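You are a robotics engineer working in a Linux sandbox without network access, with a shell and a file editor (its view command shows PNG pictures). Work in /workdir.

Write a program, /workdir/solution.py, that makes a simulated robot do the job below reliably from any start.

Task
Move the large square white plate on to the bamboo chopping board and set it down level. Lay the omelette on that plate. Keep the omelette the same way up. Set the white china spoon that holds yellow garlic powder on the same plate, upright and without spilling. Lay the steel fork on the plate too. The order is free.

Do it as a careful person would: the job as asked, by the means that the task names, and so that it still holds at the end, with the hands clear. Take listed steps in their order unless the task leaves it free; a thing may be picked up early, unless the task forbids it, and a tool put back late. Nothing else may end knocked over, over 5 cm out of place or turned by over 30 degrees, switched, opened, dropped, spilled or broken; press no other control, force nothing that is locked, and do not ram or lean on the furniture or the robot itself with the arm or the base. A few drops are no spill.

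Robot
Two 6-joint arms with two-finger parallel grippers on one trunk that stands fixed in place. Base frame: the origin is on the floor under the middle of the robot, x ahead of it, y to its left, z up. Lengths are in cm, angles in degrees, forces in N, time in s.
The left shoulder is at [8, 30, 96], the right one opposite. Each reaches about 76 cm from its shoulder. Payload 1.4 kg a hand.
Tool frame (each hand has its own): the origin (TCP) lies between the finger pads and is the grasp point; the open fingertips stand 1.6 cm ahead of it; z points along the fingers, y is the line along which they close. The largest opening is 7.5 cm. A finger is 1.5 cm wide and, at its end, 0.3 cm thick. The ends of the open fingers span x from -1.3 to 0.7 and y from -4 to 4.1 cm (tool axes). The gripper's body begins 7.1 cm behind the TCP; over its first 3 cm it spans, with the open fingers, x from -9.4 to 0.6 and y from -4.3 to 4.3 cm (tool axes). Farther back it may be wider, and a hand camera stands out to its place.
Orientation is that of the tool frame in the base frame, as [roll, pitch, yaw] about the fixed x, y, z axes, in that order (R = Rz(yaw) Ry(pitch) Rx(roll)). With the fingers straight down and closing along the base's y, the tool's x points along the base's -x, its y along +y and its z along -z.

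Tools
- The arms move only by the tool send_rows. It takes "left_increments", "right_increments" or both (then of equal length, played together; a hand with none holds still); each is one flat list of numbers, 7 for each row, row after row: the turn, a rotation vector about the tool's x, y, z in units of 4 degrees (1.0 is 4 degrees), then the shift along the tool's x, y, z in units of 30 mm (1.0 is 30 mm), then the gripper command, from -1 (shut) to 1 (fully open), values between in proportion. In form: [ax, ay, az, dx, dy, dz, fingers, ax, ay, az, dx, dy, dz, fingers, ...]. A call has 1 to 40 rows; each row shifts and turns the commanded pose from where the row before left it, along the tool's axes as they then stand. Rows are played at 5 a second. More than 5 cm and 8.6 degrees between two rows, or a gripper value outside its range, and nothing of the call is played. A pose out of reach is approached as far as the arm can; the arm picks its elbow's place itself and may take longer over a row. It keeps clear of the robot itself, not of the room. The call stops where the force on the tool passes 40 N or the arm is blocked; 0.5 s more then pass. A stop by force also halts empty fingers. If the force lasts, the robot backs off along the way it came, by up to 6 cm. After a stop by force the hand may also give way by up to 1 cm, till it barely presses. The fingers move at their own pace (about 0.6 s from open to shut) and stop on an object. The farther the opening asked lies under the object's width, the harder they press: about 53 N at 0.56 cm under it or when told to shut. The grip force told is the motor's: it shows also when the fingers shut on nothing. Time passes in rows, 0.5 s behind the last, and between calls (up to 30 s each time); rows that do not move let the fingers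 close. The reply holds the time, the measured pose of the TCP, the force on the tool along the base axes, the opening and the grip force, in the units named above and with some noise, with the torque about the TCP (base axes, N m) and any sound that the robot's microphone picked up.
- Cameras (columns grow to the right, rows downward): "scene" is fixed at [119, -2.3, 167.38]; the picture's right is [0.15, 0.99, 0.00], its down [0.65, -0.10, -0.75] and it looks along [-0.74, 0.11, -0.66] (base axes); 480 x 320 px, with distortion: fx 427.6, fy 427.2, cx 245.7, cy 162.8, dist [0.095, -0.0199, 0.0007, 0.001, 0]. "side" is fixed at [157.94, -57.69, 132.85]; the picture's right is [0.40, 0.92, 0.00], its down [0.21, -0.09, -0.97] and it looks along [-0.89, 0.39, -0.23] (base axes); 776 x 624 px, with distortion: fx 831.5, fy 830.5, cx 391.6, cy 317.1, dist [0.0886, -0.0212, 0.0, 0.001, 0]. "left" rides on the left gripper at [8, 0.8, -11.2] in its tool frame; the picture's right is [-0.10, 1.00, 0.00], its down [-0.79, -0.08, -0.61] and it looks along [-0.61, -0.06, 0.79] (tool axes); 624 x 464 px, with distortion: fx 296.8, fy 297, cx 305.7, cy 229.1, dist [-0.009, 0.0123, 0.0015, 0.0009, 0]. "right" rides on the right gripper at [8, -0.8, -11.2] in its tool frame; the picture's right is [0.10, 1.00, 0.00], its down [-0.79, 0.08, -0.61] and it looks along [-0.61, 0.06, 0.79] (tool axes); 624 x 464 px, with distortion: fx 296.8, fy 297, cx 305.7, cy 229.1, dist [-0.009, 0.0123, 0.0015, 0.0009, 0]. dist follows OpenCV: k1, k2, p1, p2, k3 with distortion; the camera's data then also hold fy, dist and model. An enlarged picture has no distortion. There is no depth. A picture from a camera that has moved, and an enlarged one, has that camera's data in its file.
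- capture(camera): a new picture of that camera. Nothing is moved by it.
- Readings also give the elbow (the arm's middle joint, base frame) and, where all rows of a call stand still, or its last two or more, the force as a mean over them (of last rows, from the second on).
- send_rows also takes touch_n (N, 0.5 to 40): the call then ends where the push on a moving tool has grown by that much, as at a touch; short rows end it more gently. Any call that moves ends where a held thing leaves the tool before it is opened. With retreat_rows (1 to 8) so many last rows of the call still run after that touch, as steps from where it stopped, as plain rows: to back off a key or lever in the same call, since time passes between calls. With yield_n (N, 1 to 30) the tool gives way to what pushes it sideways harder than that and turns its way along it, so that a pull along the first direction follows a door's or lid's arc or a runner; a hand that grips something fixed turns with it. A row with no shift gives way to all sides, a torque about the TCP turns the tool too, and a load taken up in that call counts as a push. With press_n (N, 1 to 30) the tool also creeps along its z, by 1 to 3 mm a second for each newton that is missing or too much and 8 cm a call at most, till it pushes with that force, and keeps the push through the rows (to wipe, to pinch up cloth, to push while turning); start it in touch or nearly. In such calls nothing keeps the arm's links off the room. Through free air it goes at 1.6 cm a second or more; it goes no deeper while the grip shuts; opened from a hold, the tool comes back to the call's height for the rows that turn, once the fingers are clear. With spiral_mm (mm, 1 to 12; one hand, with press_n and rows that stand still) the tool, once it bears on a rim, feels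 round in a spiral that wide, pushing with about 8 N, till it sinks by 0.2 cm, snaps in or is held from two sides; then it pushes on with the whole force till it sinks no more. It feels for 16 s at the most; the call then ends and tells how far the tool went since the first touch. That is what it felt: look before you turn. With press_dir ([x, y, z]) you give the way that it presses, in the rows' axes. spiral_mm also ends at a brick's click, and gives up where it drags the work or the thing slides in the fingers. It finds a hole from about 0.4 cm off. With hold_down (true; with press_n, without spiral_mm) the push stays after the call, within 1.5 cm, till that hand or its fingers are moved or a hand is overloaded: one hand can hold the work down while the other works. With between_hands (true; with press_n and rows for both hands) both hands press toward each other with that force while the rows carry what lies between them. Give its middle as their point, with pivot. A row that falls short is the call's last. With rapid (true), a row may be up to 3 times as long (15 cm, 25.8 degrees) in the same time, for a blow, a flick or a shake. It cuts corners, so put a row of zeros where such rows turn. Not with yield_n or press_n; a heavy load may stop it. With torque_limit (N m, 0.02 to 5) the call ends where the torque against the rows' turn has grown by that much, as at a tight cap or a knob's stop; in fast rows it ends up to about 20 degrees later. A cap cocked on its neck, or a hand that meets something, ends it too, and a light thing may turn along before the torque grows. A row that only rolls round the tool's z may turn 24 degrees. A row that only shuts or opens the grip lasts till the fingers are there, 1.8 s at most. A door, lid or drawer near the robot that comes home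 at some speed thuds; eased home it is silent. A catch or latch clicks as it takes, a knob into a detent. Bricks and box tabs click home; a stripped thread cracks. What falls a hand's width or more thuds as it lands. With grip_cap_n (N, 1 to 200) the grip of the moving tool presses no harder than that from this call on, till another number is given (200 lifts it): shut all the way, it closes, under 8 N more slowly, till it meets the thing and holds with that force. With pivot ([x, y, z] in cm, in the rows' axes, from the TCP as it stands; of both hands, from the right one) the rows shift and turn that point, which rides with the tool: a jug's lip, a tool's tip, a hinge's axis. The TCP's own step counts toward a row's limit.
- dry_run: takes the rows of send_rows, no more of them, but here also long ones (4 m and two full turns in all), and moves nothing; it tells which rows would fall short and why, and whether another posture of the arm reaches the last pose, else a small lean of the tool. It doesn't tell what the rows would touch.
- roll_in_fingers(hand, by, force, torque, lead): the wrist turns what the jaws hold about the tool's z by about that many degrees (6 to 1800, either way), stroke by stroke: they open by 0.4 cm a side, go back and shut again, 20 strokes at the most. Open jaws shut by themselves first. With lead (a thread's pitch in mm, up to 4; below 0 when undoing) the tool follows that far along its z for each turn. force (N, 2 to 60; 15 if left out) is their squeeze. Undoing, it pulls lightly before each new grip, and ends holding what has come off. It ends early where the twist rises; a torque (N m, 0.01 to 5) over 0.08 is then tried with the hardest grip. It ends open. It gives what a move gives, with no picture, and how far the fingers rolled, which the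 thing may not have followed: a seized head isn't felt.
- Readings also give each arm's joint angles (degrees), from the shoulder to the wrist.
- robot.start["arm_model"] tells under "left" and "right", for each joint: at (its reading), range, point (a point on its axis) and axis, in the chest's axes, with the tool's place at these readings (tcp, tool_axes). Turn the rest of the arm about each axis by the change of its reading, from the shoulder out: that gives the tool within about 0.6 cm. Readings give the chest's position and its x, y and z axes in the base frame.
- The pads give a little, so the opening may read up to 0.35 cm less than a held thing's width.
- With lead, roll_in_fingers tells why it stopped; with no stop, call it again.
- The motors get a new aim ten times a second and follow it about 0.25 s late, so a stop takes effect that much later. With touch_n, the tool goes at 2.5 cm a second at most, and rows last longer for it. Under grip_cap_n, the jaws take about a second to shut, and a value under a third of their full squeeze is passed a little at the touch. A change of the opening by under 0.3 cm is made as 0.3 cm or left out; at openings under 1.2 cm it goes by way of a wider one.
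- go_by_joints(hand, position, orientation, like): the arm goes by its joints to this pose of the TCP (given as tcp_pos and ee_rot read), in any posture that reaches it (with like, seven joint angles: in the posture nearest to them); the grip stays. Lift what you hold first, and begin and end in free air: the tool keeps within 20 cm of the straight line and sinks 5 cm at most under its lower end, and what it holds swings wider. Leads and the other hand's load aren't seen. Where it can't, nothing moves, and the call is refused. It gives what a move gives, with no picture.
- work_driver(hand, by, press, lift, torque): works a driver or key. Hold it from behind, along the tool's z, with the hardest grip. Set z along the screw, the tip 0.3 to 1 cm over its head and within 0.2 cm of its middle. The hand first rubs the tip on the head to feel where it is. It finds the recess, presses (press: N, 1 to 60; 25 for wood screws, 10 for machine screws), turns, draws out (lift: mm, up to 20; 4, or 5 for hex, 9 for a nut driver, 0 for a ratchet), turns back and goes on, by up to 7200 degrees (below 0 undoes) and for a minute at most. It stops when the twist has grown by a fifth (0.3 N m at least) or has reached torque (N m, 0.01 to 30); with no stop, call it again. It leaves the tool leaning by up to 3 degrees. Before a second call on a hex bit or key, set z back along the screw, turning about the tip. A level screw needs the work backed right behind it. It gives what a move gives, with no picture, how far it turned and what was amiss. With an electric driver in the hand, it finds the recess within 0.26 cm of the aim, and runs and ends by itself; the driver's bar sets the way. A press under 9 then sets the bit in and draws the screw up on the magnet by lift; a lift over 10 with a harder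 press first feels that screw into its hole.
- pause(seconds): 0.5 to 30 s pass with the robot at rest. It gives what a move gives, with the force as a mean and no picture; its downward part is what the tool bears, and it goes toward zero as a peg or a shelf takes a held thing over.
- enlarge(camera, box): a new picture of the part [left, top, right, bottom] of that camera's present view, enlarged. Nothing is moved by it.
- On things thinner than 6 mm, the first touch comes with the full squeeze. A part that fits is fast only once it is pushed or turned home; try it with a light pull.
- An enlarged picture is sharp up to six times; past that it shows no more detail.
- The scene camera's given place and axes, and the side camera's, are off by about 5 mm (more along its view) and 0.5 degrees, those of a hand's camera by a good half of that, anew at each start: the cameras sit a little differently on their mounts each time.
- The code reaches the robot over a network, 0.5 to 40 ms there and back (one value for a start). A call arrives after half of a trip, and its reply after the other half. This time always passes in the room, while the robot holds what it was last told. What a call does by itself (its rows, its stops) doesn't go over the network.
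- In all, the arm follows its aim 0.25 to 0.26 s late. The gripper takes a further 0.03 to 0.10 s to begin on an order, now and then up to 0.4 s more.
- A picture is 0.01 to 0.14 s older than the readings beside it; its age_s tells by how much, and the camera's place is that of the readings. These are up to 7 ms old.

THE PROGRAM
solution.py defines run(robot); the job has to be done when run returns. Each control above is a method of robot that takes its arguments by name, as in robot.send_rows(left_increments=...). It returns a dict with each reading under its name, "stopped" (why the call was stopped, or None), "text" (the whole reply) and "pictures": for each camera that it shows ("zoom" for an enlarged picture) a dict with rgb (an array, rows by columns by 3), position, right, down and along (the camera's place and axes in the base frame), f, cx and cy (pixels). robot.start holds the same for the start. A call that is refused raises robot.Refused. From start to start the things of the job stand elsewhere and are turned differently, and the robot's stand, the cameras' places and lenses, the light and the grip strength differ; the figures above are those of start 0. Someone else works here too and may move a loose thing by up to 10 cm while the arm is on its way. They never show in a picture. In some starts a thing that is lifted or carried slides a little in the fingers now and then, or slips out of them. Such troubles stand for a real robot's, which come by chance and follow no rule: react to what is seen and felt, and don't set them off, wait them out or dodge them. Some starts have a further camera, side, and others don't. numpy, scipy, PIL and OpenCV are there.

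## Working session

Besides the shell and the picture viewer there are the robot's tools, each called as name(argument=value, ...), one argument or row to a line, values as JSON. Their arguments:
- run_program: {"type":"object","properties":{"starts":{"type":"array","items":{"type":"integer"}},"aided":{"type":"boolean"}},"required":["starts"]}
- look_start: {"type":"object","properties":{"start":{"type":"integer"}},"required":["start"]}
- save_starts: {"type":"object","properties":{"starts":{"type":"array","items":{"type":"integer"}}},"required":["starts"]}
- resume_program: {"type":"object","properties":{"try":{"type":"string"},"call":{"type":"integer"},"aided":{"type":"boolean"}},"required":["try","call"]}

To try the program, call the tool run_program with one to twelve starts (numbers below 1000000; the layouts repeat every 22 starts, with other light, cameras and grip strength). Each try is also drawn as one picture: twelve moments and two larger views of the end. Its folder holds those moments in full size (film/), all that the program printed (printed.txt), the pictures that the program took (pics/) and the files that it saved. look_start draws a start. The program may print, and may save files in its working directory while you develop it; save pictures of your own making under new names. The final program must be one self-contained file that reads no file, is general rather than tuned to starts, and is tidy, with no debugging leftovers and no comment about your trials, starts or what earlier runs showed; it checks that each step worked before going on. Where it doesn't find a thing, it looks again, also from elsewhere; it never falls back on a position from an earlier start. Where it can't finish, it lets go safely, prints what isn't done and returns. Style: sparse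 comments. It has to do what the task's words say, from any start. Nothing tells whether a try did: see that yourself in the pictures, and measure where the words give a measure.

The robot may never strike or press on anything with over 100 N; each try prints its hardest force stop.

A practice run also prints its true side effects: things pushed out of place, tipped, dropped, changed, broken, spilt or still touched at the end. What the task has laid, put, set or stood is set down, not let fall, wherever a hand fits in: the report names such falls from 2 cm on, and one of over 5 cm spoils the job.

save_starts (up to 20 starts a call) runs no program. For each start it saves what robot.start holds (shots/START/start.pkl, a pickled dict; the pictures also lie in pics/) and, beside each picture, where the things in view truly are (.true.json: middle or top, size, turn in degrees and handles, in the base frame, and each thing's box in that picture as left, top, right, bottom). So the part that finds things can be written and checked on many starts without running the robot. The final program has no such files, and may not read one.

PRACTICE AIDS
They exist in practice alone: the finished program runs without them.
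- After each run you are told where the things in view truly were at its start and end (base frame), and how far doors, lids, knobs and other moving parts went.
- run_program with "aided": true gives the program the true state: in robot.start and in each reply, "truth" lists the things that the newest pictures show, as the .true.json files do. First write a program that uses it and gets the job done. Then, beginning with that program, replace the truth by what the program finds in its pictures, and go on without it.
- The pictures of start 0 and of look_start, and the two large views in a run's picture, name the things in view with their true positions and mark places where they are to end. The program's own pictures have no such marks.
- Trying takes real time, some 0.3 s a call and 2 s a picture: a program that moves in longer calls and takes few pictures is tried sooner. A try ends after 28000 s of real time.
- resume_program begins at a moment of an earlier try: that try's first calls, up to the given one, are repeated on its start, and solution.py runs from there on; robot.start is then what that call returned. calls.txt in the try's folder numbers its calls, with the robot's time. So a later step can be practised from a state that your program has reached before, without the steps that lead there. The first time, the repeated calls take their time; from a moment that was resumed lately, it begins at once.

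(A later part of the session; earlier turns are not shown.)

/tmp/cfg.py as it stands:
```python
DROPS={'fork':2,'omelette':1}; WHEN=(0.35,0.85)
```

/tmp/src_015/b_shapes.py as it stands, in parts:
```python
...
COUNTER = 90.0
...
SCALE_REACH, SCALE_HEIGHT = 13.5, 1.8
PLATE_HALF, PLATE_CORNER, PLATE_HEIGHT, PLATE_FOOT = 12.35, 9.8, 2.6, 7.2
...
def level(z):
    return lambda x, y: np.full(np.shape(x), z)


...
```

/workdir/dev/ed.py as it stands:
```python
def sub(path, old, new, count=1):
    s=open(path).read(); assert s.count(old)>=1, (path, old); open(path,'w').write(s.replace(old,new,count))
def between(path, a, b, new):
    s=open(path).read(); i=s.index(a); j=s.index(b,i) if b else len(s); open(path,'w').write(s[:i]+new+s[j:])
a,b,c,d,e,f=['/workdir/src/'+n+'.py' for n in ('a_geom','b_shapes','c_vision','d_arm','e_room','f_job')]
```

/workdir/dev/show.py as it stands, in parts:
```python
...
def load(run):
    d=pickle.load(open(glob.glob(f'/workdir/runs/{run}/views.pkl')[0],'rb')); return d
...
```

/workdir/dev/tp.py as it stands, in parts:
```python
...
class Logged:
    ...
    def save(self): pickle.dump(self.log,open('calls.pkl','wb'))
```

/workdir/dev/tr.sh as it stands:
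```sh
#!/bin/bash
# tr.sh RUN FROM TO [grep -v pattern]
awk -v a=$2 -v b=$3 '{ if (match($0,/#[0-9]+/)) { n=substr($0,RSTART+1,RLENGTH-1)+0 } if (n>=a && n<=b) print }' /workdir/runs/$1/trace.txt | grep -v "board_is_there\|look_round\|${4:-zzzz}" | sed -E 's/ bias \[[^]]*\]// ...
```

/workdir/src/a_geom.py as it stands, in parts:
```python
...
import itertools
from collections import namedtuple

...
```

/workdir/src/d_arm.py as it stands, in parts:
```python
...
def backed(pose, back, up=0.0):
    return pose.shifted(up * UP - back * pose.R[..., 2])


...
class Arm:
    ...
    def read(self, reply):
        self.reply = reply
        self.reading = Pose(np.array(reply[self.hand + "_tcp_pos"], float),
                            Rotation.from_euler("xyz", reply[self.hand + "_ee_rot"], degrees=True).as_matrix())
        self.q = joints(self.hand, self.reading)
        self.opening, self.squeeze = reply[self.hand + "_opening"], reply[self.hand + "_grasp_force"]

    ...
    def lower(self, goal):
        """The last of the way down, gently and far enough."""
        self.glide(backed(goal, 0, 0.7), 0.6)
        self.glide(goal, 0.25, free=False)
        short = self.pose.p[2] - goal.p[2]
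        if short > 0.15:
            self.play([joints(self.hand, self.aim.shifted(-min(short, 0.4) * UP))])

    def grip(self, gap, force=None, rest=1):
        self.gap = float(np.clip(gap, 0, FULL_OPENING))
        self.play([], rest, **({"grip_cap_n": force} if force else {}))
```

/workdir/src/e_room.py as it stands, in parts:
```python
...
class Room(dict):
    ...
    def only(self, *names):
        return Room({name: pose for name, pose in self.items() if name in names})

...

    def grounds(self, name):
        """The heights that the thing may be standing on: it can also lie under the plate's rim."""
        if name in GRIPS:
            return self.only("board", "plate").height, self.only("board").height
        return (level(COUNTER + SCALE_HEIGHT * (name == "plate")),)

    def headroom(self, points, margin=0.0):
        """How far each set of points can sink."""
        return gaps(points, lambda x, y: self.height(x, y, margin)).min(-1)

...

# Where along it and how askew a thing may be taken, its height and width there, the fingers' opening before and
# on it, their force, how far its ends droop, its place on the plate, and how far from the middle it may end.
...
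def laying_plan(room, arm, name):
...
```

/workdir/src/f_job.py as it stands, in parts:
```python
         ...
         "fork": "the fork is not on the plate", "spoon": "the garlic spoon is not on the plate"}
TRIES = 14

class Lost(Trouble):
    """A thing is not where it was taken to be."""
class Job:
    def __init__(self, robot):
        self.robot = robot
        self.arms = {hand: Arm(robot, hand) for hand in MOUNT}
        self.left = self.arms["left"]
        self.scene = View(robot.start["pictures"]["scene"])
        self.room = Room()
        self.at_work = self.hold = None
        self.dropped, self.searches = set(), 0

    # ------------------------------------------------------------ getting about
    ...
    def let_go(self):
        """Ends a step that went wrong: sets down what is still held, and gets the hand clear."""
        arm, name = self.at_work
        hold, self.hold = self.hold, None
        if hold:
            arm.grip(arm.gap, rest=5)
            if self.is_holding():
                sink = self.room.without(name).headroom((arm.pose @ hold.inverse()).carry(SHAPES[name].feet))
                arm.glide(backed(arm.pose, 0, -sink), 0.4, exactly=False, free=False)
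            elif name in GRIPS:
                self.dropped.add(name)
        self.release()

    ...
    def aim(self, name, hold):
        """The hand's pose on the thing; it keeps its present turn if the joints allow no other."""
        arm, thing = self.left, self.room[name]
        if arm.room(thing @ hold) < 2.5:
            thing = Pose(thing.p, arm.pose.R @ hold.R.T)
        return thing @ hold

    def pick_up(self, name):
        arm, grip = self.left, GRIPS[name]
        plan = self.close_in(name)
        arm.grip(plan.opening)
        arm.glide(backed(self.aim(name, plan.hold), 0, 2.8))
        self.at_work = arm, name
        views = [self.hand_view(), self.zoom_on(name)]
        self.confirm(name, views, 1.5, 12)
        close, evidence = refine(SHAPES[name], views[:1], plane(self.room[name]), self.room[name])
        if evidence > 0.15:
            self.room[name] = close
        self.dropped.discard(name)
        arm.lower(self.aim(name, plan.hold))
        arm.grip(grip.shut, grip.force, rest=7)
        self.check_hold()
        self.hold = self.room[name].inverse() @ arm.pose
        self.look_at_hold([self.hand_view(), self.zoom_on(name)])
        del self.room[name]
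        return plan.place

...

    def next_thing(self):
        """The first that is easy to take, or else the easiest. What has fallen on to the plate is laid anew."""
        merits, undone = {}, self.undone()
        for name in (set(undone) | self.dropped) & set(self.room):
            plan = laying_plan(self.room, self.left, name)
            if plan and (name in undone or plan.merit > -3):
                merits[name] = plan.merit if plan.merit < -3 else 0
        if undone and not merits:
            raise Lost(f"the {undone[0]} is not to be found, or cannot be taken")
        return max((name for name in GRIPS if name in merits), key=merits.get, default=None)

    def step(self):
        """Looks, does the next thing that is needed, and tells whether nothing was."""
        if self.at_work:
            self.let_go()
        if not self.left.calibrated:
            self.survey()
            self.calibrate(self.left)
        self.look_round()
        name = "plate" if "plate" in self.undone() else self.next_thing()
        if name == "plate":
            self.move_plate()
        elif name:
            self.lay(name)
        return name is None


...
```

```bash
cd /workdir && ls runs/017_start85/pics | sed -n 1,200p | tr '\n' ' ' | cut -c1-1500; echo; W=120 dev/tr.sh 017_start85 148 600 | grep "TRUE\|grip (3\|lower\|look_at_hold\|close_in" | head -70
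```

```text
000_left.json 000_left.png 000_right.json 000_right.png 000_scene.json 000_scene.png 000_side.json 000_side.png 005_zoom.json 005_zoom.png 006_zoom.json 006_zoom.png 008_zoom.json 008_zoom.png 012_left.json 012_left.png 017_left.json 017_left.png 020_left.json 020_left.png 024_left.json 024_left.png 027_left.json 027_left.png 031_left.json 031_left.png 032_zoom.json 032_zoom.png 035_zoom.json 035_zoom.png 036_zoom.json 036_zoom.png 037_zoom.json 037_zoom.png 038_zoom.json 038_zoom.png 039_zoom.json 039_zoom.png 041_zoom.json 041_zoom.png 042_zoom.json 042_zoom.png 044_zoom.json 044_zoom.png 050_zoom.json 050_zoom.png 053_zoom.json 053_zoom.png 060_zoom.json 060_zoom.png 070_zoom.json 070_zoom.png 071_zoom.json 071_zoom.png 072_zoom.json 072_zoom.png 073_zoom.json 073_zoom.png 074_zoom.json 074_zoom.png 079_left.json 079_left.png 080_zoom.json 080_zoom.png 084_left.json 084_left.png 085_zoom.json 085_zoom.png 091_left.json 091_left.png 092_zoom.json 092_zoom.png 111_zoom.json 111_zoom.png 112_zoom.json 112_zoom.png 113_zoom.json 113_zoom.png 114_zoom.json 114_zoom.png 115_zoom.json 115_zoom.png 116_zoom.json 116_zoom.png 117_zoom.json 117_zoom.png 118_zoom.json 118_zoom.png 123_left.json 123_left.png 124_zoom.json 124_zoom.png 128_left.json 128_left.png 129_zoom.json 129_zoom.png 135_left.json 135_left.png 136_zoom.json 136_zoom.png 147_zoom.json 147_zoom.png 148_zoom.json 148_zoom.png 149_zoom.json 149_zoom.png 150_zoom.json 150_zoom.png 151_zoom.json 151_zoom.png 152_zoom.js

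#148 grip (3.5,) o=3.62 f=0.1 z=99.15
#149 grip (3.1,) o=3.21 f=0.0 z=99.17
#169 close_in . omelette -> plan m=-0.24 lean=25 bank=-0 hold=(-0.46 0.12 2.31 y180) place=(46.44 6.70 92.86 y-24)
#175 lower miss [ 0.03 -0.14 -0.14] [ 0.1 0.2 -0.1] z=95.30 F=[4.5, -2.8, 2.1] o=7.5
 TRUE #176 omelette [46.1, 16.0, 93.7] yaw None tilt None
#176 grip (3.9, 6) o=3.94 f=0.9 z=95.22
#177 grip (3.5,) o=3.33 f=1.8 z=95.23
#179 look_at_hold (-0.44 -0.03 2.11 y180)
 TRUE #180 omelette [46.0, 15.8, 93.7] yaw None tilt None
#181 grip (3.1,) o=3.21 f=0.0 z=99.06
#201 close_in . omelette -> plan m=-0.66 lean=25 bank=-0 hold=(-0.47 -0.00 2.52 y180) place=(46.34 6.71 92.84 y-24)
#207 lower miss [ 0.09 0.13 -0.12] [0.1 0.1 0.1] z=95.49 F=[2.4, -1.1, 0.0] o=7.5
 TRUE #208 omelette [46.0, 15.7, 93.7] yaw None tilt None
#208 grip (3.9, 6) o=3.93 f=0.9 z=95.50
#209 grip (3.5,) o=3.54 f=0.6 z=95.55
 TRUE #210 omelette [46.1, 15.7, 93.6] yaw None tilt None
#210 grip (3.1,) o=2.91 f=1.4 z=95.56
#212 look_at_hold (-0.30 0.12 2.47 y180)
 TRUE #213 omelette [46.1, 15.7, 93.7] yaw None tilt None
#234 close_in . omelette -> plan m=-0.16 lean=25 bank=-0 hold=(-0.39 0.12 2.22 y-180) place=(46.44 6.70 92.94 y-24)
#240 lower miss [-0.02 0.2 -0.13] [0.2 0.1 0.2] z=95.21 F=[3.9, -2.2, 1.5] o=7.5
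 TRUE #241 omelette [46.1, 15.6, 93.6] yaw None tilt None
#241 grip (3.9, 6) o=3.84 f=1.0 z=95.20
#242 grip (3.5,) o=3.47 f=1.2 z=95.21
#244 look_at_hold (-0.50 0.10 2.10 y180)
 TRUE #245 omelette [44.7, 15.0, 93.8] yaw None tilt None
#246 grip (3.1,) o=3.15 f=0.0 z=99.15
#266 close_in . omelette -> plan m=-0.34 lean=25 bank=-0 hold=(0.53 0.01 2.39 y-0) place=(46.33 6.61 92.84 y155)
#272 lower miss [ 0.08 0.12 -0.23] [0.2 0.3 0.1] z=95.44 F=[3.4, -1.1, 1.0] o=7.5
 TRUE #273 omelette [44.7, 14.9, 93.8] yaw None tilt None
#273 grip (3.9, 6) o=3.93 f=1.0 z=95.39
#274 grip (3.5,) o=3.54 f=1.5 z=95.47
#276 look_at_hold (0.42 -0.05 2.19 y1)
 TRUE #277 omelette [44.7, 14.8, 93.8] yaw None tilt None
#278 grip (3.1,) o=3.13 f=0.1 z=99.04
#298 close_in . omelette -> plan m=-0.28 lean=25 bank=-0 hold=(0.52 0.01 2.35 y-0) place=(46.44 6.70 92.86 y156)
#304 lower miss [-0.02 -0.09 -0.11] [ 0.2 0.3 -0.2] z=95.53 F=[4.8, -1.8, 1.5] o=7.5
 TRUE #305 omelette [44.8, 14.5, 93.7] yaw None tilt None
#305 grip (3.9, 6) o=3.91 f=0.1 z=95.57
#306 grip (3.5,) o=3.52 f=1.0 z=95.57
#307 grip (3.1,) o=3.15 f=0.4 z=95.58
#310 look_at_hold (0.64 0.11 2.29 y-0)
 TRUE #311 omelette [45.0, 14.1, 93.7] yaw None tilt None
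#330 close_in . omelette -> plan m=-0.18 lean=30 bank=0 hold=(-0.50 0.10 2.10 y180) place=(46.34 6.71 93.05 y-24)
#337 lower miss [-0.09 0.15 -0.16] [-0. 0. 0.2] z=95.10 F=[0.3, 0.4, 1.4] o=7.5
 TRUE #338 omelette [45.0, 14.0, 93.7] yaw None tilt None
#338 grip (3.9, 6) o=3.93 f=0.9 z=95.07
#339 grip (3.5,) o=3.37 f=1.2 z=95.07
#341 look_at_hold (-0.67 0.10 1.90 y180)
 TRUE #342 omelette [44.2, 13.7, 93.8] yaw None tilt None
#343 grip (3.1,) o=2.94 f=0.0 z=98.85
#363 close_in . omelette -> plan m=-0.24 lean=25 bank=0 hold=(-0.52 -0.01 2.29 y-180) place=(46.34 6.71 92.92 y-24)
#369 lower miss [-0.16 -0.01 -0.05] [0.3 0.2 0.3] z=95.57 F=[4.9, -1.7, 1.6] o=7.5
#370 grip (3.9, 6) o=3.91 f=0.6 z=95.52
#371 grip (3.5,) o=3.54 f=0.6 z=95.54
#372 grip (3.1,) o=3.15 f=0.7 z=95.56
 TRUE #373 omelette [44.2, 13.6, 93.8] yaw None tilt None
#375 look_at_hold (-0.61 -0.00 2.31 y-180)
 TRUE #376 omelette [44.1, 13.5, 93.8] yaw None tilt None
#395 close_in . omelette -> plan m=-0.24 lean=30 bank=0 hold=(-0.50 0.09 2.01 y-180) place=(46.34 6.71 93.15 y-24)
#402 lower miss [ 0. -0.08 0.02] [-0.2 -0.2 -0.1] z=95.32 F=[3.6, -2.7, 0.4] o=7.5
 TRUE #403 omelette [44.1, 13.7, 93.8] yaw None tilt None
#403 grip (3.9, 6) o=3.93 f=0.7 z=95.23
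#404 grip (3.5,) o=3.54 f=1.1 z=95.31
#405 grip (3.1,) o=2.99 f=1.1 z=95.32
 TRUE #406 omelette [44.2, 13.6, 93.8] yaw None tilt None
#408 look_at_hold (-0.50 0.06 2.05 y-180)
 TRUE #409 omelette [44.2, 13.4, 93.8] yaw None tilt None
#428 close_in . omelette -> plan m=-0.25 lean=35 bank=-0 hold=(-0.55 0.10 2.02 y-180) place=(46.34 6.71 93.10 y-24)
#434 lower miss [-0.06 -0.08 -0.06] [ 0.1 0.2 -0.3] z=95.25 F=[2.5, -2.8, 1.4] o=7.5
```

```bash
cd /workdir && python3 -c "
from PIL import Image
ims=[Image.open('runs/017_start85/pics/'+n+'.png').convert('RGB') for n in ('084_left','091_left','092_zoom','128_left','135_left','136_zoom')]
W=Image.new('RGB',(624*3,464*2))
for i,im in enumerate(ims):
    im.thumbnail((624,464)); W.paste(im,(624*(i%3),464*(i//3)))
W.save('viz/a.png')"
```

```text
(no output)
```

View /workdir/viz/a.png

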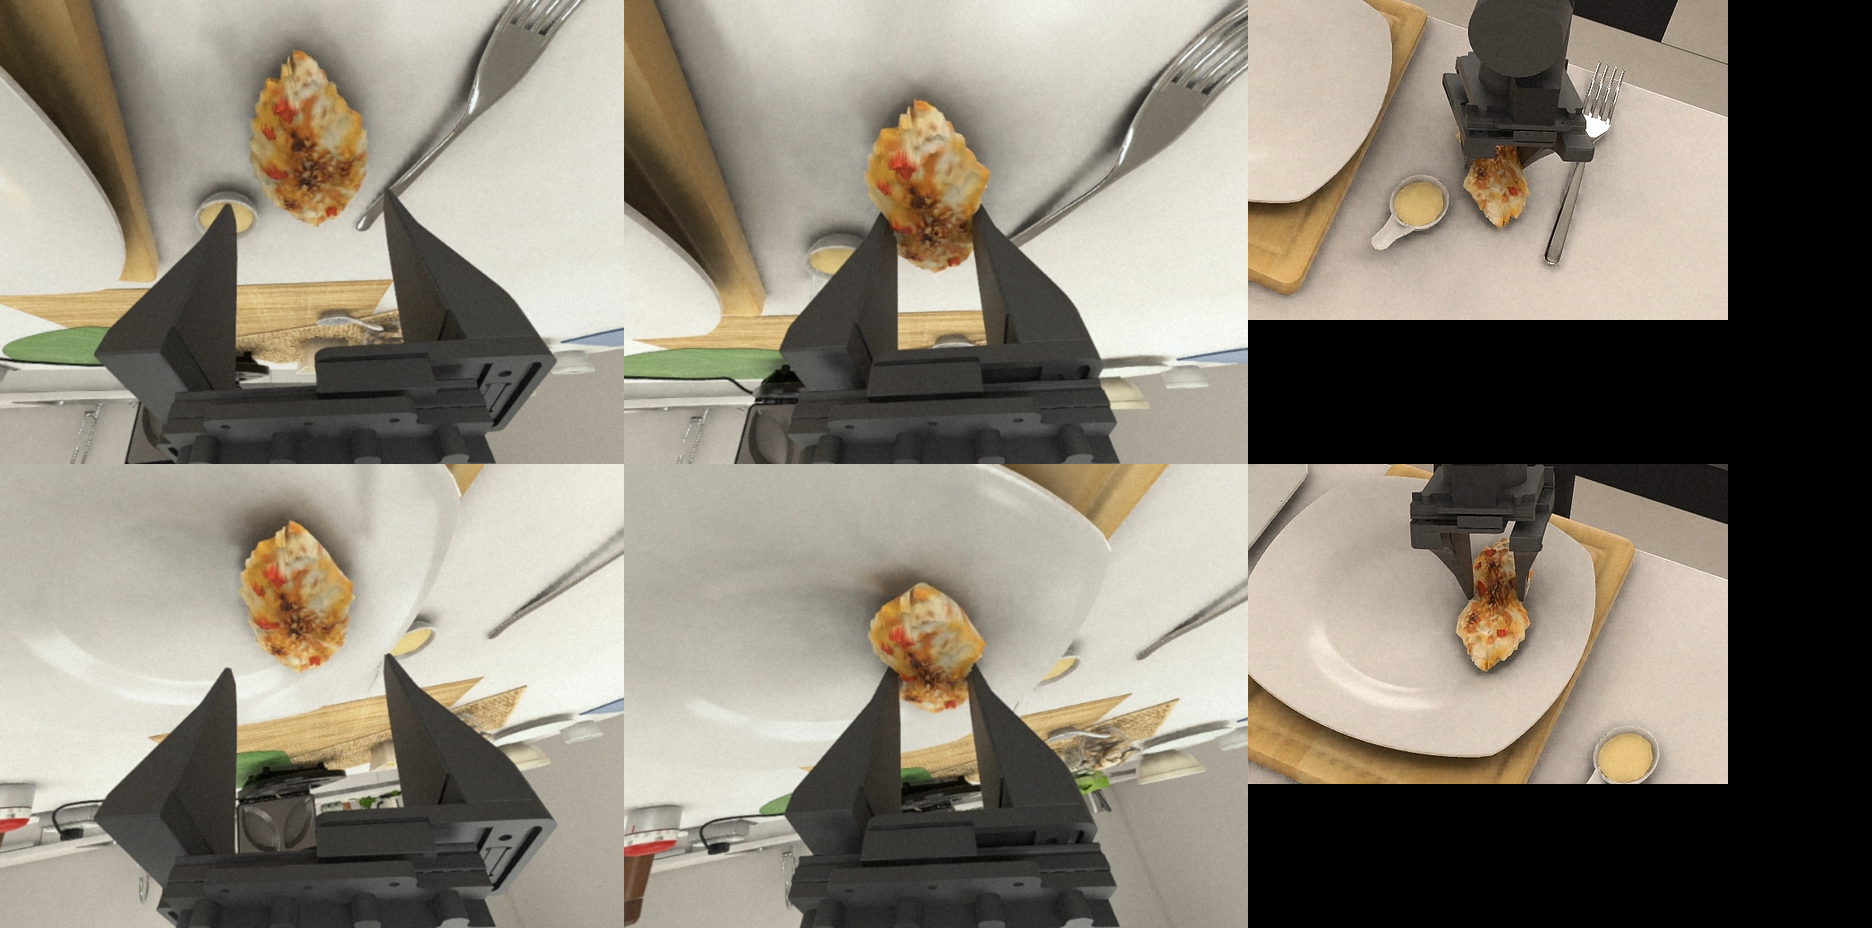

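```bash
cd /workdir && W=125 dev/tr.sh 017_start74 150 300 "glide\|travel\|grip\|find plate\|find spoon\|find omelette\|left spoon" | head -70
```

```text
#151 find fork 2v (37.20 37.32 90.09 y-101) score 0.27 off [ 0.07 -0.41 0.09] -2
#151 look_at_hold (0.94 -0.04 1.68 y1)
 TRUE #152 fork [36.0, 38.3, 91.6] yaw -99.0 tilt 1
 TRUE #153 fork [36.2, 38.3, 92.3] yaw -99.0 tilt 0
#153 settle miss [-0.04 0.07 0.08] [0. 0.1 0. ] z=93.01 F=[-3.1, -0.4, -2.4] o=0.64
 TRUE #154 fork [42.6, 25.4, 96.8] yaw -151.0 tilt 1
 TRUE #155 fork [43.1, 24.5, 92.2] yaw -143.0 tilt 8
#156 DROP !! fork 19/38 [([43.1, 24.5, 92.2], -143.0, 8)]
#156 lay . fork !! Stopped left the tool
#160 let_go .
#169 find fork 3v (34.36 -23.68 90.03 y85) score -0.01 off [ -9.63 -47.59 0.23] -132
#181 find fork 6v (44.40 23.96 90.88 y40) score -0.02 off [0.41 0.05 1.08] -177
#181 seek . .
#181 next_thing . -> spoon
#185 close_in . spoon -> plan m=-0.17 lean=30 bank=0 hold=(-0.39 0.00 1.91 y180) place=(52.25 14.72 92.98 y-24)
#186 aim (57.80 34.48 90.00 y-45)
#189 aim (57.88 34.48 90.00 y-45)
#191 lower miss [-0.03 -0.08 -0.06] [-0.1 0.3 0. ] z=91.85 F=[3.0, 0.3, 3.5] o=5.98
 TRUE #192 spoon [55.5, 36.7, 91.5] yaw -44.0 tilt 0
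#194 look_at_hold (-0.38 -0.07 1.82 y-180)
 TRUE #195 spoon [55.3, 36.6, 92.0] yaw -45.0 tilt 0
 TRUE #196 spoon [55.4, 36.6, 92.8] yaw -45.0 tilt 0
#196 settle miss [-0. -0.11 0.17] [ 0. 0.3 -0.1] z=93.19 F=[-7.7, -1.5, -2.7] o=3.98
 TRUE #197 spoon [49.4, 16.2, 94.7] yaw -23.0 tilt 1
#199 follow_plate . . -> False
#199 look_at_hold (-0.16 0.03 1.83 y179)
 TRUE #200 spoon [49.7, 16.1, 94.5] yaw -25.0 tilt 1
 TRUE #201 spoon [49.7, 16.0, 94.9] yaw -25.0 tilt 0
 TRUE #202 spoon [49.7, 16.0, 94.5] yaw -25.0 tilt 0
#202 lower miss [ 0.01 -0.1 -0.01] [0. 0.3 0.1] z=94.87 F=[3.1, -1.6, 0.3] o=3.98
 TRUE #203 spoon [49.8, 16.0, 93.9] yaw -25.0 tilt 0
#205 lay . spoon
#214 find fork 3v (34.20 -23.84 90.03 y86) score -0.03 off [ -9.79 -47.75 0.23] -131
#226 find fork 6v (33.88 -24.36 90.03 y-88) score -0.06 off [-10.11 -48.27 0.23] 56
#226 seek . .
#226 next_thing . !! Lost the fork is not to be found, or cannot be taken
#233 find fork 3v (34.28 -24.28 90.03 y-93) score 0.06 off [ -9.71 -48.19 0.23] 50
#244 find fork 6v (34.28 -24.28 90.03 y-93) score 0.06 off [ -9.71 -48.19 0.23] 50
#245 find fork 4v (34.40 -23.80 90.03 y-92) score -0.05 off [ -9.59 -47.71 0.23] 51
#245 seek . .
#245 next_thing . !! Lost the fork is not to be found, or cannot be taken
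#252 find fork 3v (34.20 -23.76 90.03 y86) score -0.03 off [ -9.79 -47.67 0.23] -131
#263 find fork 6v (48.52 21.28 91.78 y180) score 0.01 off [ 4.53 -2.63 1.98] -37
#263 seek . .
#263 next_thing . !! Lost the fork is not to be found, or cannot be taken
#270 find fork 3v (34.28 -24.24 90.03 y-93) score 0.04 off [ -9.71 -48.15 0.23] 50
#281 find fork 6v (43.48 23.48 91.04 y39) score -0.01 off [-0.51 -0.43 1.24] -178
#281 seek . .
#281 next_thing . !! Lost the fork is not to be found, or cannot be taken
#288 find fork 3v (34.20 -22.80 90.03 y86) score -0.04 off [ -9.79 -46.71 0.23] -131
#299 find fork 6v (43.88 23.80 91.19 y-143) score 0.03 off [-0.11 -0.11 1.39] -0
#300 find fork 4v (43.76 23.68 90.87 y40) score 0.08 off [-0.23 -0.23 1.07] -177
#300 seek . .
#300 laying_plan . left fork -> plan m=-0.90 lean=29 bank=-16 hold=(1.92 0.08 1.85 y-171) place=(50.29 11.35 93.65 y-33)
#300 next_thing . -> fork
#300 laying_plan . left fork -> plan m=-0.90 lean=29 bank=-16 hold=(1.92 0.08 1.85 y-171) place=(50.29 11.35 93.65 y-33)
```

```bash
cd /workdir && W=125 dev/tr.sh 017_start90 140 250 "glide\|travel\|find plate\|find spoon\|find omelette\|left spoon" | head -80
```

```text
#141 find fork 2v (37.12 38.40 90.03 y-133) score 0.38 off [ 0.05 -0.17 0.03] -1
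#141 close_in . fork -> plan m=-0.22 lean=20 bank=0 hold=(1.29 0.00 1.90 y-0) place=(47.21 12.39 93.46 y156)
#142 grip (3.0,) o=2.99 f=0.0 z=97.96
#142 aim (37.12 38.40 90.03 y-133)
#145 find fork 2v (37.12 38.40 90.03 y-132) score 0.37 off [ 0.05 -0.17 0.03] 0
#145 aim (36.80 38.40 90.06 y-134)
#147 lower miss [-0.1 -0.08 -0.16] [ 0. 0.1 -0.3] z=91.79 F=[1.0, -0.5, 1.1] o=2.99
 TRUE #148 fork [38.0, 38.9, 91.1] yaw -133.0 tilt 0
#148 grip (0, 30) o=1.01 f=25.9 z=91.80
#150 find fork 2v (36.72 38.64 90.09 y-134) score 0.33 off [-0.05 -0.23 0.09] -1
#150 look_at_hold (1.52 0.17 1.71 y0)
 TRUE #151 fork [37.6, 38.8, 91.7] yaw -134.0 tilt 1
 TRUE #152 fork [37.9, 38.9, 92.2] yaw -134.0 tilt 0
#152 settle miss [-0.04 -0.07 0.01] [-0. 0.1 -0.5] z=92.95 F=[0.4, 0.2, -1.3] o=0.97
 TRUE #153 fork [38.4, 36.9, 91.1] yaw -141.0 tilt 0
 #153 stopped in row 7 (left hand): the held thing left the tool; the commanded pose is now the measured one | left joints al
#153 lay . fork !! Stopped stopped in row 7 (left hand): the held thing left the tool; the commanded pose is now the measured
#154 grip (0.0,) o=0.0 f=44.5 z=93.17
#155 grip (1.7000000000000002,) o=1.69 f=0.1 z=93.18
#157 let_go .
#166 find fork 3v (37.28 36.80 90.03 y-141) score 0.26 off [ 0.11 -0.07 0.03] 0
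#167 find fork 1v (37.52 36.96 90.03 y-142) score 0.29 off [0.35 0.09 0.03] -1
#167 seek . .
#167 laying_plan . left fork -> plan m=-0.22 lean=20 bank=0 hold=(1.29 -0.00 1.90 y-0) place=(47.21 12.39 93.46 y156)
#167 next_thing . -> fork
#168 grip (7.5,) o=7.49 f=0.0 z=105.02
#168 laying_plan . left fork -> plan m=-0.22 lean=20 bank=0 hold=(1.29 -0.00 1.90 y-0) place=(47.21 12.39 93.46 y156)
#172 find fork 2v (37.28 36.72 90.03 y-141) score 0.37 off [ 0.11 -0.15 0.03] 0
#172 close_in . fork -> plan m=-0.22 lean=20 bank=0 hold=(1.29 -0.00 1.90 y-0) place=(47.21 12.39 93.46 y156)
#173 grip (3.0,) o=2.95 f=0.0 z=97.76
#173 aim (37.28 36.72 90.03 y-141)
#176 find fork 2v (37.20 36.72 90.03 y-141) score 0.38 off [ 0.03 -0.15 0.03] 0
#176 aim (37.28 36.64 90.06 y-140)
#178 lower miss [ 0.05 -0.05 0.06] [-0. -0.2 0.2] z=92.01 F=[0.3, -0.1, 1.4] o=2.95
 TRUE #179 fork [38.3, 36.9, 91.1] yaw -139.0 tilt 0
#179 grip (0, 30) o=0.65 f=51.0 z=91.91
#181 find fork 2v (37.20 36.72 90.09 y-140) score 0.38 off [ 0.13 -0.15 0.09] -1
#181 look_at_hold (1.25 0.11 1.82 y1)
 TRUE #182 fork [38.1, 36.9, 91.7] yaw -139.0 tilt 1
 TRUE #183 fork [38.2, 36.9, 92.0] yaw -139.0 tilt 0
#183 settle miss [-0.12 -0.11 -0.15] [0. 0.4 0.2] z=92.90 F=[-0.1, 1.3, -2.1] o=0.65
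 TRUE #184 fork [48.2, 15.7, 96.3] yaw 166.0 tilt 3
 TRUE #185 fork [48.2, 15.5, 94.5] yaw 167.0 tilt 5
#186 DROP !! fork 28/35 [([48.2, 15.5, 94.5], 167.0, 5)]
#186 lay . fork !! Stopped left the tool
#187 grip (0.0,) o=0.04 f=0.1 z=97.15
#188 grip (1.7000000000000002,) o=1.73 f=0.0 z=97.14
#190 let_go .
#199 find fork 3v (47.04 15.40 93.54 y167) score 0.25 off [ 0.15 -0.04 0.34] 0
#200 find fork 1v (47.16 15.32 93.53 y168) score 0.24 off [ 0.27 -0.12 0.33] 1
#200 seek . .
#200 laying_plan . left fork -> plan m=-0.27 lean=20 bank=-0 hold=(-0.21 -0.05 1.31 y-0) place=(48.33 12.45 93.68 y156)
#200 next_thing . -> fork
#201 grip (7.5,) o=7.49 f=0.0 z=104.91
#201 laying_plan . left fork -> plan m=-0.27 lean=20 bank=-0 hold=(-0.21 -0.05 1.31 y-0) place=(48.33 12.45 93.68 y156)
#205 find fork 2v (49.92 14.80 91.78 y168) score 0.20 off [ 3.03 -0.64 -1.42] 1
#205 laying_plan . left fork
#205 close_in . fork !! Trouble there is no safe way to take the fork
#205 lay . fork !! Trouble there is no safe way to take the fork
#210 find fork 1v (47.24 15.40 93.53 y167) score 0.28 off [ 0.35 -0.04 0.33] 0
#212 laying_plan . left fork -> plan m=-0.27 lean=20 bank=0 hold=(-0.21 -0.05 1.32 y-0) place=(48.33 12.45 93.68 y156)
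#212 next_thing . -> fork
#212 laying_plan . left fork -> plan m=-0.27 lean=20 bank=0 hold=(-0.21 -0.05 1.32 y-0) place=(48.33 12.45 93.68 y156)
#216 find fork 2v (47.88 15.16 93.53 y167) score 0.20 off [ 0.99 -0.28 0.33] 0
#216 close_in . fork -> plan m=-0.27 lean=20 bank=0 hold=(-0.21 -0.05 1.32 y-0) place=(48.33 12.45 93.68 y156)
#217 grip (3.0,) o=2.95 f=0.2 z=101.20
#217 aim (47.88 15.16 93.53 y167)
#220 find fork 2v (49.96 14.76 91.78 y168) score 0.17 off [ 3.07 -0.68 -1.42] 1
#220 lay . fork !! Lost the fork has been moved
#221 grip (3.0,) o=2.95 f=0.0 z=97.74
#223 let_go .
#228 find fork 1v (47.20 15.36 93.53 y167) score 0.27 off [ 0.31 -0.08 0.33] 0
#230 laying_plan . left fork -> plan m=-0.21 lean=20 bank=0 hold=(1.29 -0.05 1.31 y-0) place=(48.02 12.09 93.66 y156)
#230 next_thing . -> fork
#231 grip (7.5,) o=7.49 f=0.1 z=104.91
#231 laying_plan . left fork -> plan m=-0.21 lean=20 bank=0 hold=(1.29 -0.05 1.31 y-0) place=(48.02 12.09 93.66 y156)
#235 find fork 2v (47.60 15.36 93.52 y167) score 0.25 off [ 0.71 -0.08 0.32] 0
#235 close_in . fork -> plan m=-0.21 lean=20 bank=0 hold=(1.29 -0.05 1.31 y-0) place=(48.02 12.09 93.66 y156)
#236 grip (3.0,) o=2.99 f=0.0 z=101.15
#236 aim (47.60 15.36 93.52 y167)
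```

```bash
cd /workdir && cp -r src /tmp/src_017 && cat > /tmp/e1.py <<'EOF'
exec(open('/workdir/dev/ed.py').read())
between(e, "    def grounds(self, name):", "    def headroom(", '''    def grounds(self, name):
        """The heights that the thing may be standing on: it can also lie under the plate's rim."""
        if name not in GRIPS:
            return (level(COUNTER + SCALE_HEIGHT * (name == "plate")),)
        over, under, (x0, y0, _) = self.only("board", "plate").height, self.only("board").height, self["plate"].p
        return over, lambda x, y: np.where(np.hypot(x - x0, y - y0) < PLATE_FOOT + 1, over(x, y), under(x, y))

''')
sub(a, "from collections import namedtuple", "from collections import Counter, namedtuple")
sub(f, "TRIES = 14", "TRIES = 18")
sub(f, "        self.dropped, self.searches = set(), 0\n", "        self.dropped, self.misses, self.searches = set(), Counter(), 0\n")
sub(f, '''        hold, self.hold = self.hold, None
        if hold:
''', '''        hold, self.hold = self.hold, None
        self.misses[name] += 1
        if hold:
''')
sub(f, '''        arm.lower(self.aim(name, plan.hold))
''', '''        arm.lower(backed(self.aim(name, plan.hold), 0, -grip.deeper * min(self.misses[name], 2)))
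''')
between(f, "    def next_thing(self):", "    def step(self):", '''    def next_thing(self):
        """The first that is easy to take, or else the easiest. What has fallen on to the plate is laid anew."""
        merits, undone = {}, self.undone()
        for name in (set(undone) | self.dropped) & set(self.room):
            plan = laying_plan(self.room, self.left, name)
            if plan and (name in undone or plan.merit > -3 and self.misses[name] < 3):
                merits[name] = -(self.misses[name] // 3), min(plan.merit + 3, 0)
        if undone and not merits:
            raise Lost(f"the {undone[0]} is not to be found, or cannot be taken")
        return max((name for name in GRIPS if name in merits), key=merits.get, default=None)

''')
between(e, "# Where along it", "PINCH =", '''# Where along it and how askew a thing may be taken, its height and width there, how much deeper to go after a miss,
# the fingers' opening before and on it, their force, how far its ends droop, its place on the plate, and how far
# from the middle it may end.
Grip = namedtuple("Grip", "stations skews height width deeper opening shut force droop slot leeway")
GRIPS = {"omelette": Grip((-1.2, 0, 1.2), range(-20, 21, 10), 1.2, 5.7, 0.4, 7.5, 3.9, 6, 2.6, (0, -4.5), 7.5),
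         "fork": Grip((-6.5, -4.5, -3, -1.5, -0.5, 1, 2.5), (-10, 0, 10), 0.95, 0.8, 0.15, 3.0, 0, 30, 0, (0, 0.5), 9.0),
         "spoon": Grip((0,), range(-40, 41, 10), 1.3, 4.1, 0.1, 6.0, 0, 15, 0, (0.5, 4.5), 6.5)}
''')
EOF
python3 /tmp/e1.py && sed -i '/^TRIES=16/d' dev/inject.py && cat dev/tp.py | head -60; cat dev/build.py
```

```text
import pickle,time
np.set_printoptions(precision=2,suppress=True,linewidth=200)
def truth_poses(things):
    t={x['name']:x for x in things}; o={}
    if 'bamboo chopping board' in t: b=t['bamboo chopping board']; o['board']=flat_pose(*b['centre'][:2],b['foot_top_z'][0],b['yaw'])
    if 'square dinner plate' in t: b=t['square dinner plate']; o['plate']=flat_pose(*b['centre'][:2],b['foot_top_z'][0],b['yaw'])
    if 'fork' in t: b=t['fork']; o['fork']=flat_pose(*b['centre'][:2],b['foot_top_z'][0],b['yaw'])
    if 'china garlic spoon' in t: b=t['china garlic spoon']; o['spoon']=flat_pose(*b['centre'][:2],b['foot_top_z'][0],b['yaw'])@flat_pose(1.8,0,0,0)
    if 'omelette' in t:
        b=t['omelette']; c=np.array(b['corners']); d=c[0]-c[2]; o['omelette']=flat_pose(*b['centre'][:2],b['top_z']-2.3,np.degrees(np.arctan2(d[1],d[0])))
    return o
def dump_view(v):
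    return dict(f=v.f,centre=v.centre,p=v.pose.p,R=v.pose.R,rgb=v.rgb.round().astype(np.uint8),free=v.free>0.99,cast=v.cast,plate=v.plate and tuple(v.plate))
def load_view(d):
    v=View.__new__(View); v.f=d['f']; v.centre=d['centre']; v.pose=v.given=Pose(d['p'],d['R']); v.rgb=d['rgb'].astype(np.float32); v.free=d['free'].astype(np.float32)
    v.grey=v.rgb.mean(2); v.yellow=yellowness(v.rgb); v.cast=d['cast']; v.plate=d.get('plate') and Pose(*d['plate']); return v
class Logged:
    def __init__(self,robot):
        self.r=robot; self.start=robot.start; self.Refused=robot.Refused; self.log=[]; self.n=0; self.truth={}; self.note(robot.start)
    def note(self,r):
        for t in r.get('truth') or []:
            o=self.truth.get(t['name']); self.truth[t['name']]=t
            if o and t['name'] in('square dinner plate','fork','china garlic spoon','omelette','bamboo chopping board','kitchen scale') and (o['centre'],o.get('tilt'),o.get('yaw'))!=(t['centre'],t.get('tilt'),t.get('yaw')):
                print('      TRUE #%d'%self.n,t['name'],t['centre'],'yaw',t.get('yaw'),'tilt',t.get('tilt'))
    def __getattr__(self,name):
        f=getattr(self.r,name)
        def call(**k):
            r=f(**k); self.n+=1; self.note(r)
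            self.log.append((name,k,{a:b for a,b in r.items() if a not in('pictures','truth')}))
            t=r.get('text','')
            if name=='send_rows' and (r.get('stopped') or 'short' in t or 'reach' in t): print('   #%d'%self.n,r.get('stopped'),'|',' '.join(l for l in t.split('\n') if not l.startswith(('left_','right_','chest','time')))[:400])
            return r
        return call
    def save(self): pickle.dump(self.log,open('calls.pkl','wb'))
import glob,sys
src=''.join(open(f).read() for f in sorted(glob.glob('/workdir/src/[a-z]_*.py')))
for f in sys.argv[1:]: src+='\n\n'+open(f).read()
open('/workdir/solution.py','w').write(src)
```

```bash
cd /workdir && cat > dev/mkcfg.py <<'EOF'
# mkcfg.py start:mode ...   mode letters: o f s p (drops), r (right arm for the plate), F (two fork drops)
import sys,glob,json
table={}
for arg in sys.argv[1:]:
    s,m=arg.split(':')
    g=glob.glob(f'/workdir/runs/*_start{s}/pics/000_scene.json')+glob.glob(f'/workdir/shots/{s}/pics/*scene.json')
    table[tuple(json.load(open(g[0]))['position'])]=m
open('/tmp/cfg.py','w').write(f'''
MODES={table!r}
WHEN=(0.25,0.85)
DROPS={{}}
_init2=Job.__init__
def init2(self,robot):
    p=robot.start['pictures']['scene']['position']
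    m=MODES[min(MODES,key=lambda k:np.abs(np.array(k)-p).sum())]
    DROPS.update({{n:m.count(n[0]) for n in ('omelette','fork','spoon','plate')}})
    print('MODE',m)
    if 'r' in m:
        pp=plate_plans
        globals()['plate_plans']=lambda room,arm:(pp(room,arm) if arm.hand=='right' else [])
    _init2(self,robot)
Job.__init__=init2
''')
EOF
python3 dev/mkcfg.py 85:of 67:o 90:off 56:s 57:s 58:s 60:s 61:p 62:p 63:p 64:r 1:r && python3 dev/build.py dev/tp.py dev/trace.py /tmp/cfg.py dev/inject.py && python3 -c "import solution" && head -c 600 /tmp/cfg.py
```

```text
MODES={(103.46, 36.16, 163.87): 'of', (83.34, 43.86, 172.78): 'o', (97.6, 8.0, 183.09): 'off', (115.36, -9.78, 165.33): 's', (111.98, -24.31, 168.26): 's', (101.86, 45.62, 167.1): 's', (121.75, -26.0, 160.19): 's', (65.37, -67.55, 150.9): 'p', (119.08, -32.16, 158.52): 'p', (97.33, 1.09, 180.69): 'p', (4.52, -52.26, 176.78): 'r', (68.91, 70.98, 153.83): 'r'}
WHEN=(0.25,0.85)
DROPS={}
_init2=Job.__init__
def init2(self,robot):
    p=robot.start['pictures']['scene']['position']
    m=MODES[min(MODES,key=lambda k:np.abs(np.array(k)-p).sum())]
    DROPS.update({n:m.count(n[0]) for n in ('omelette
```

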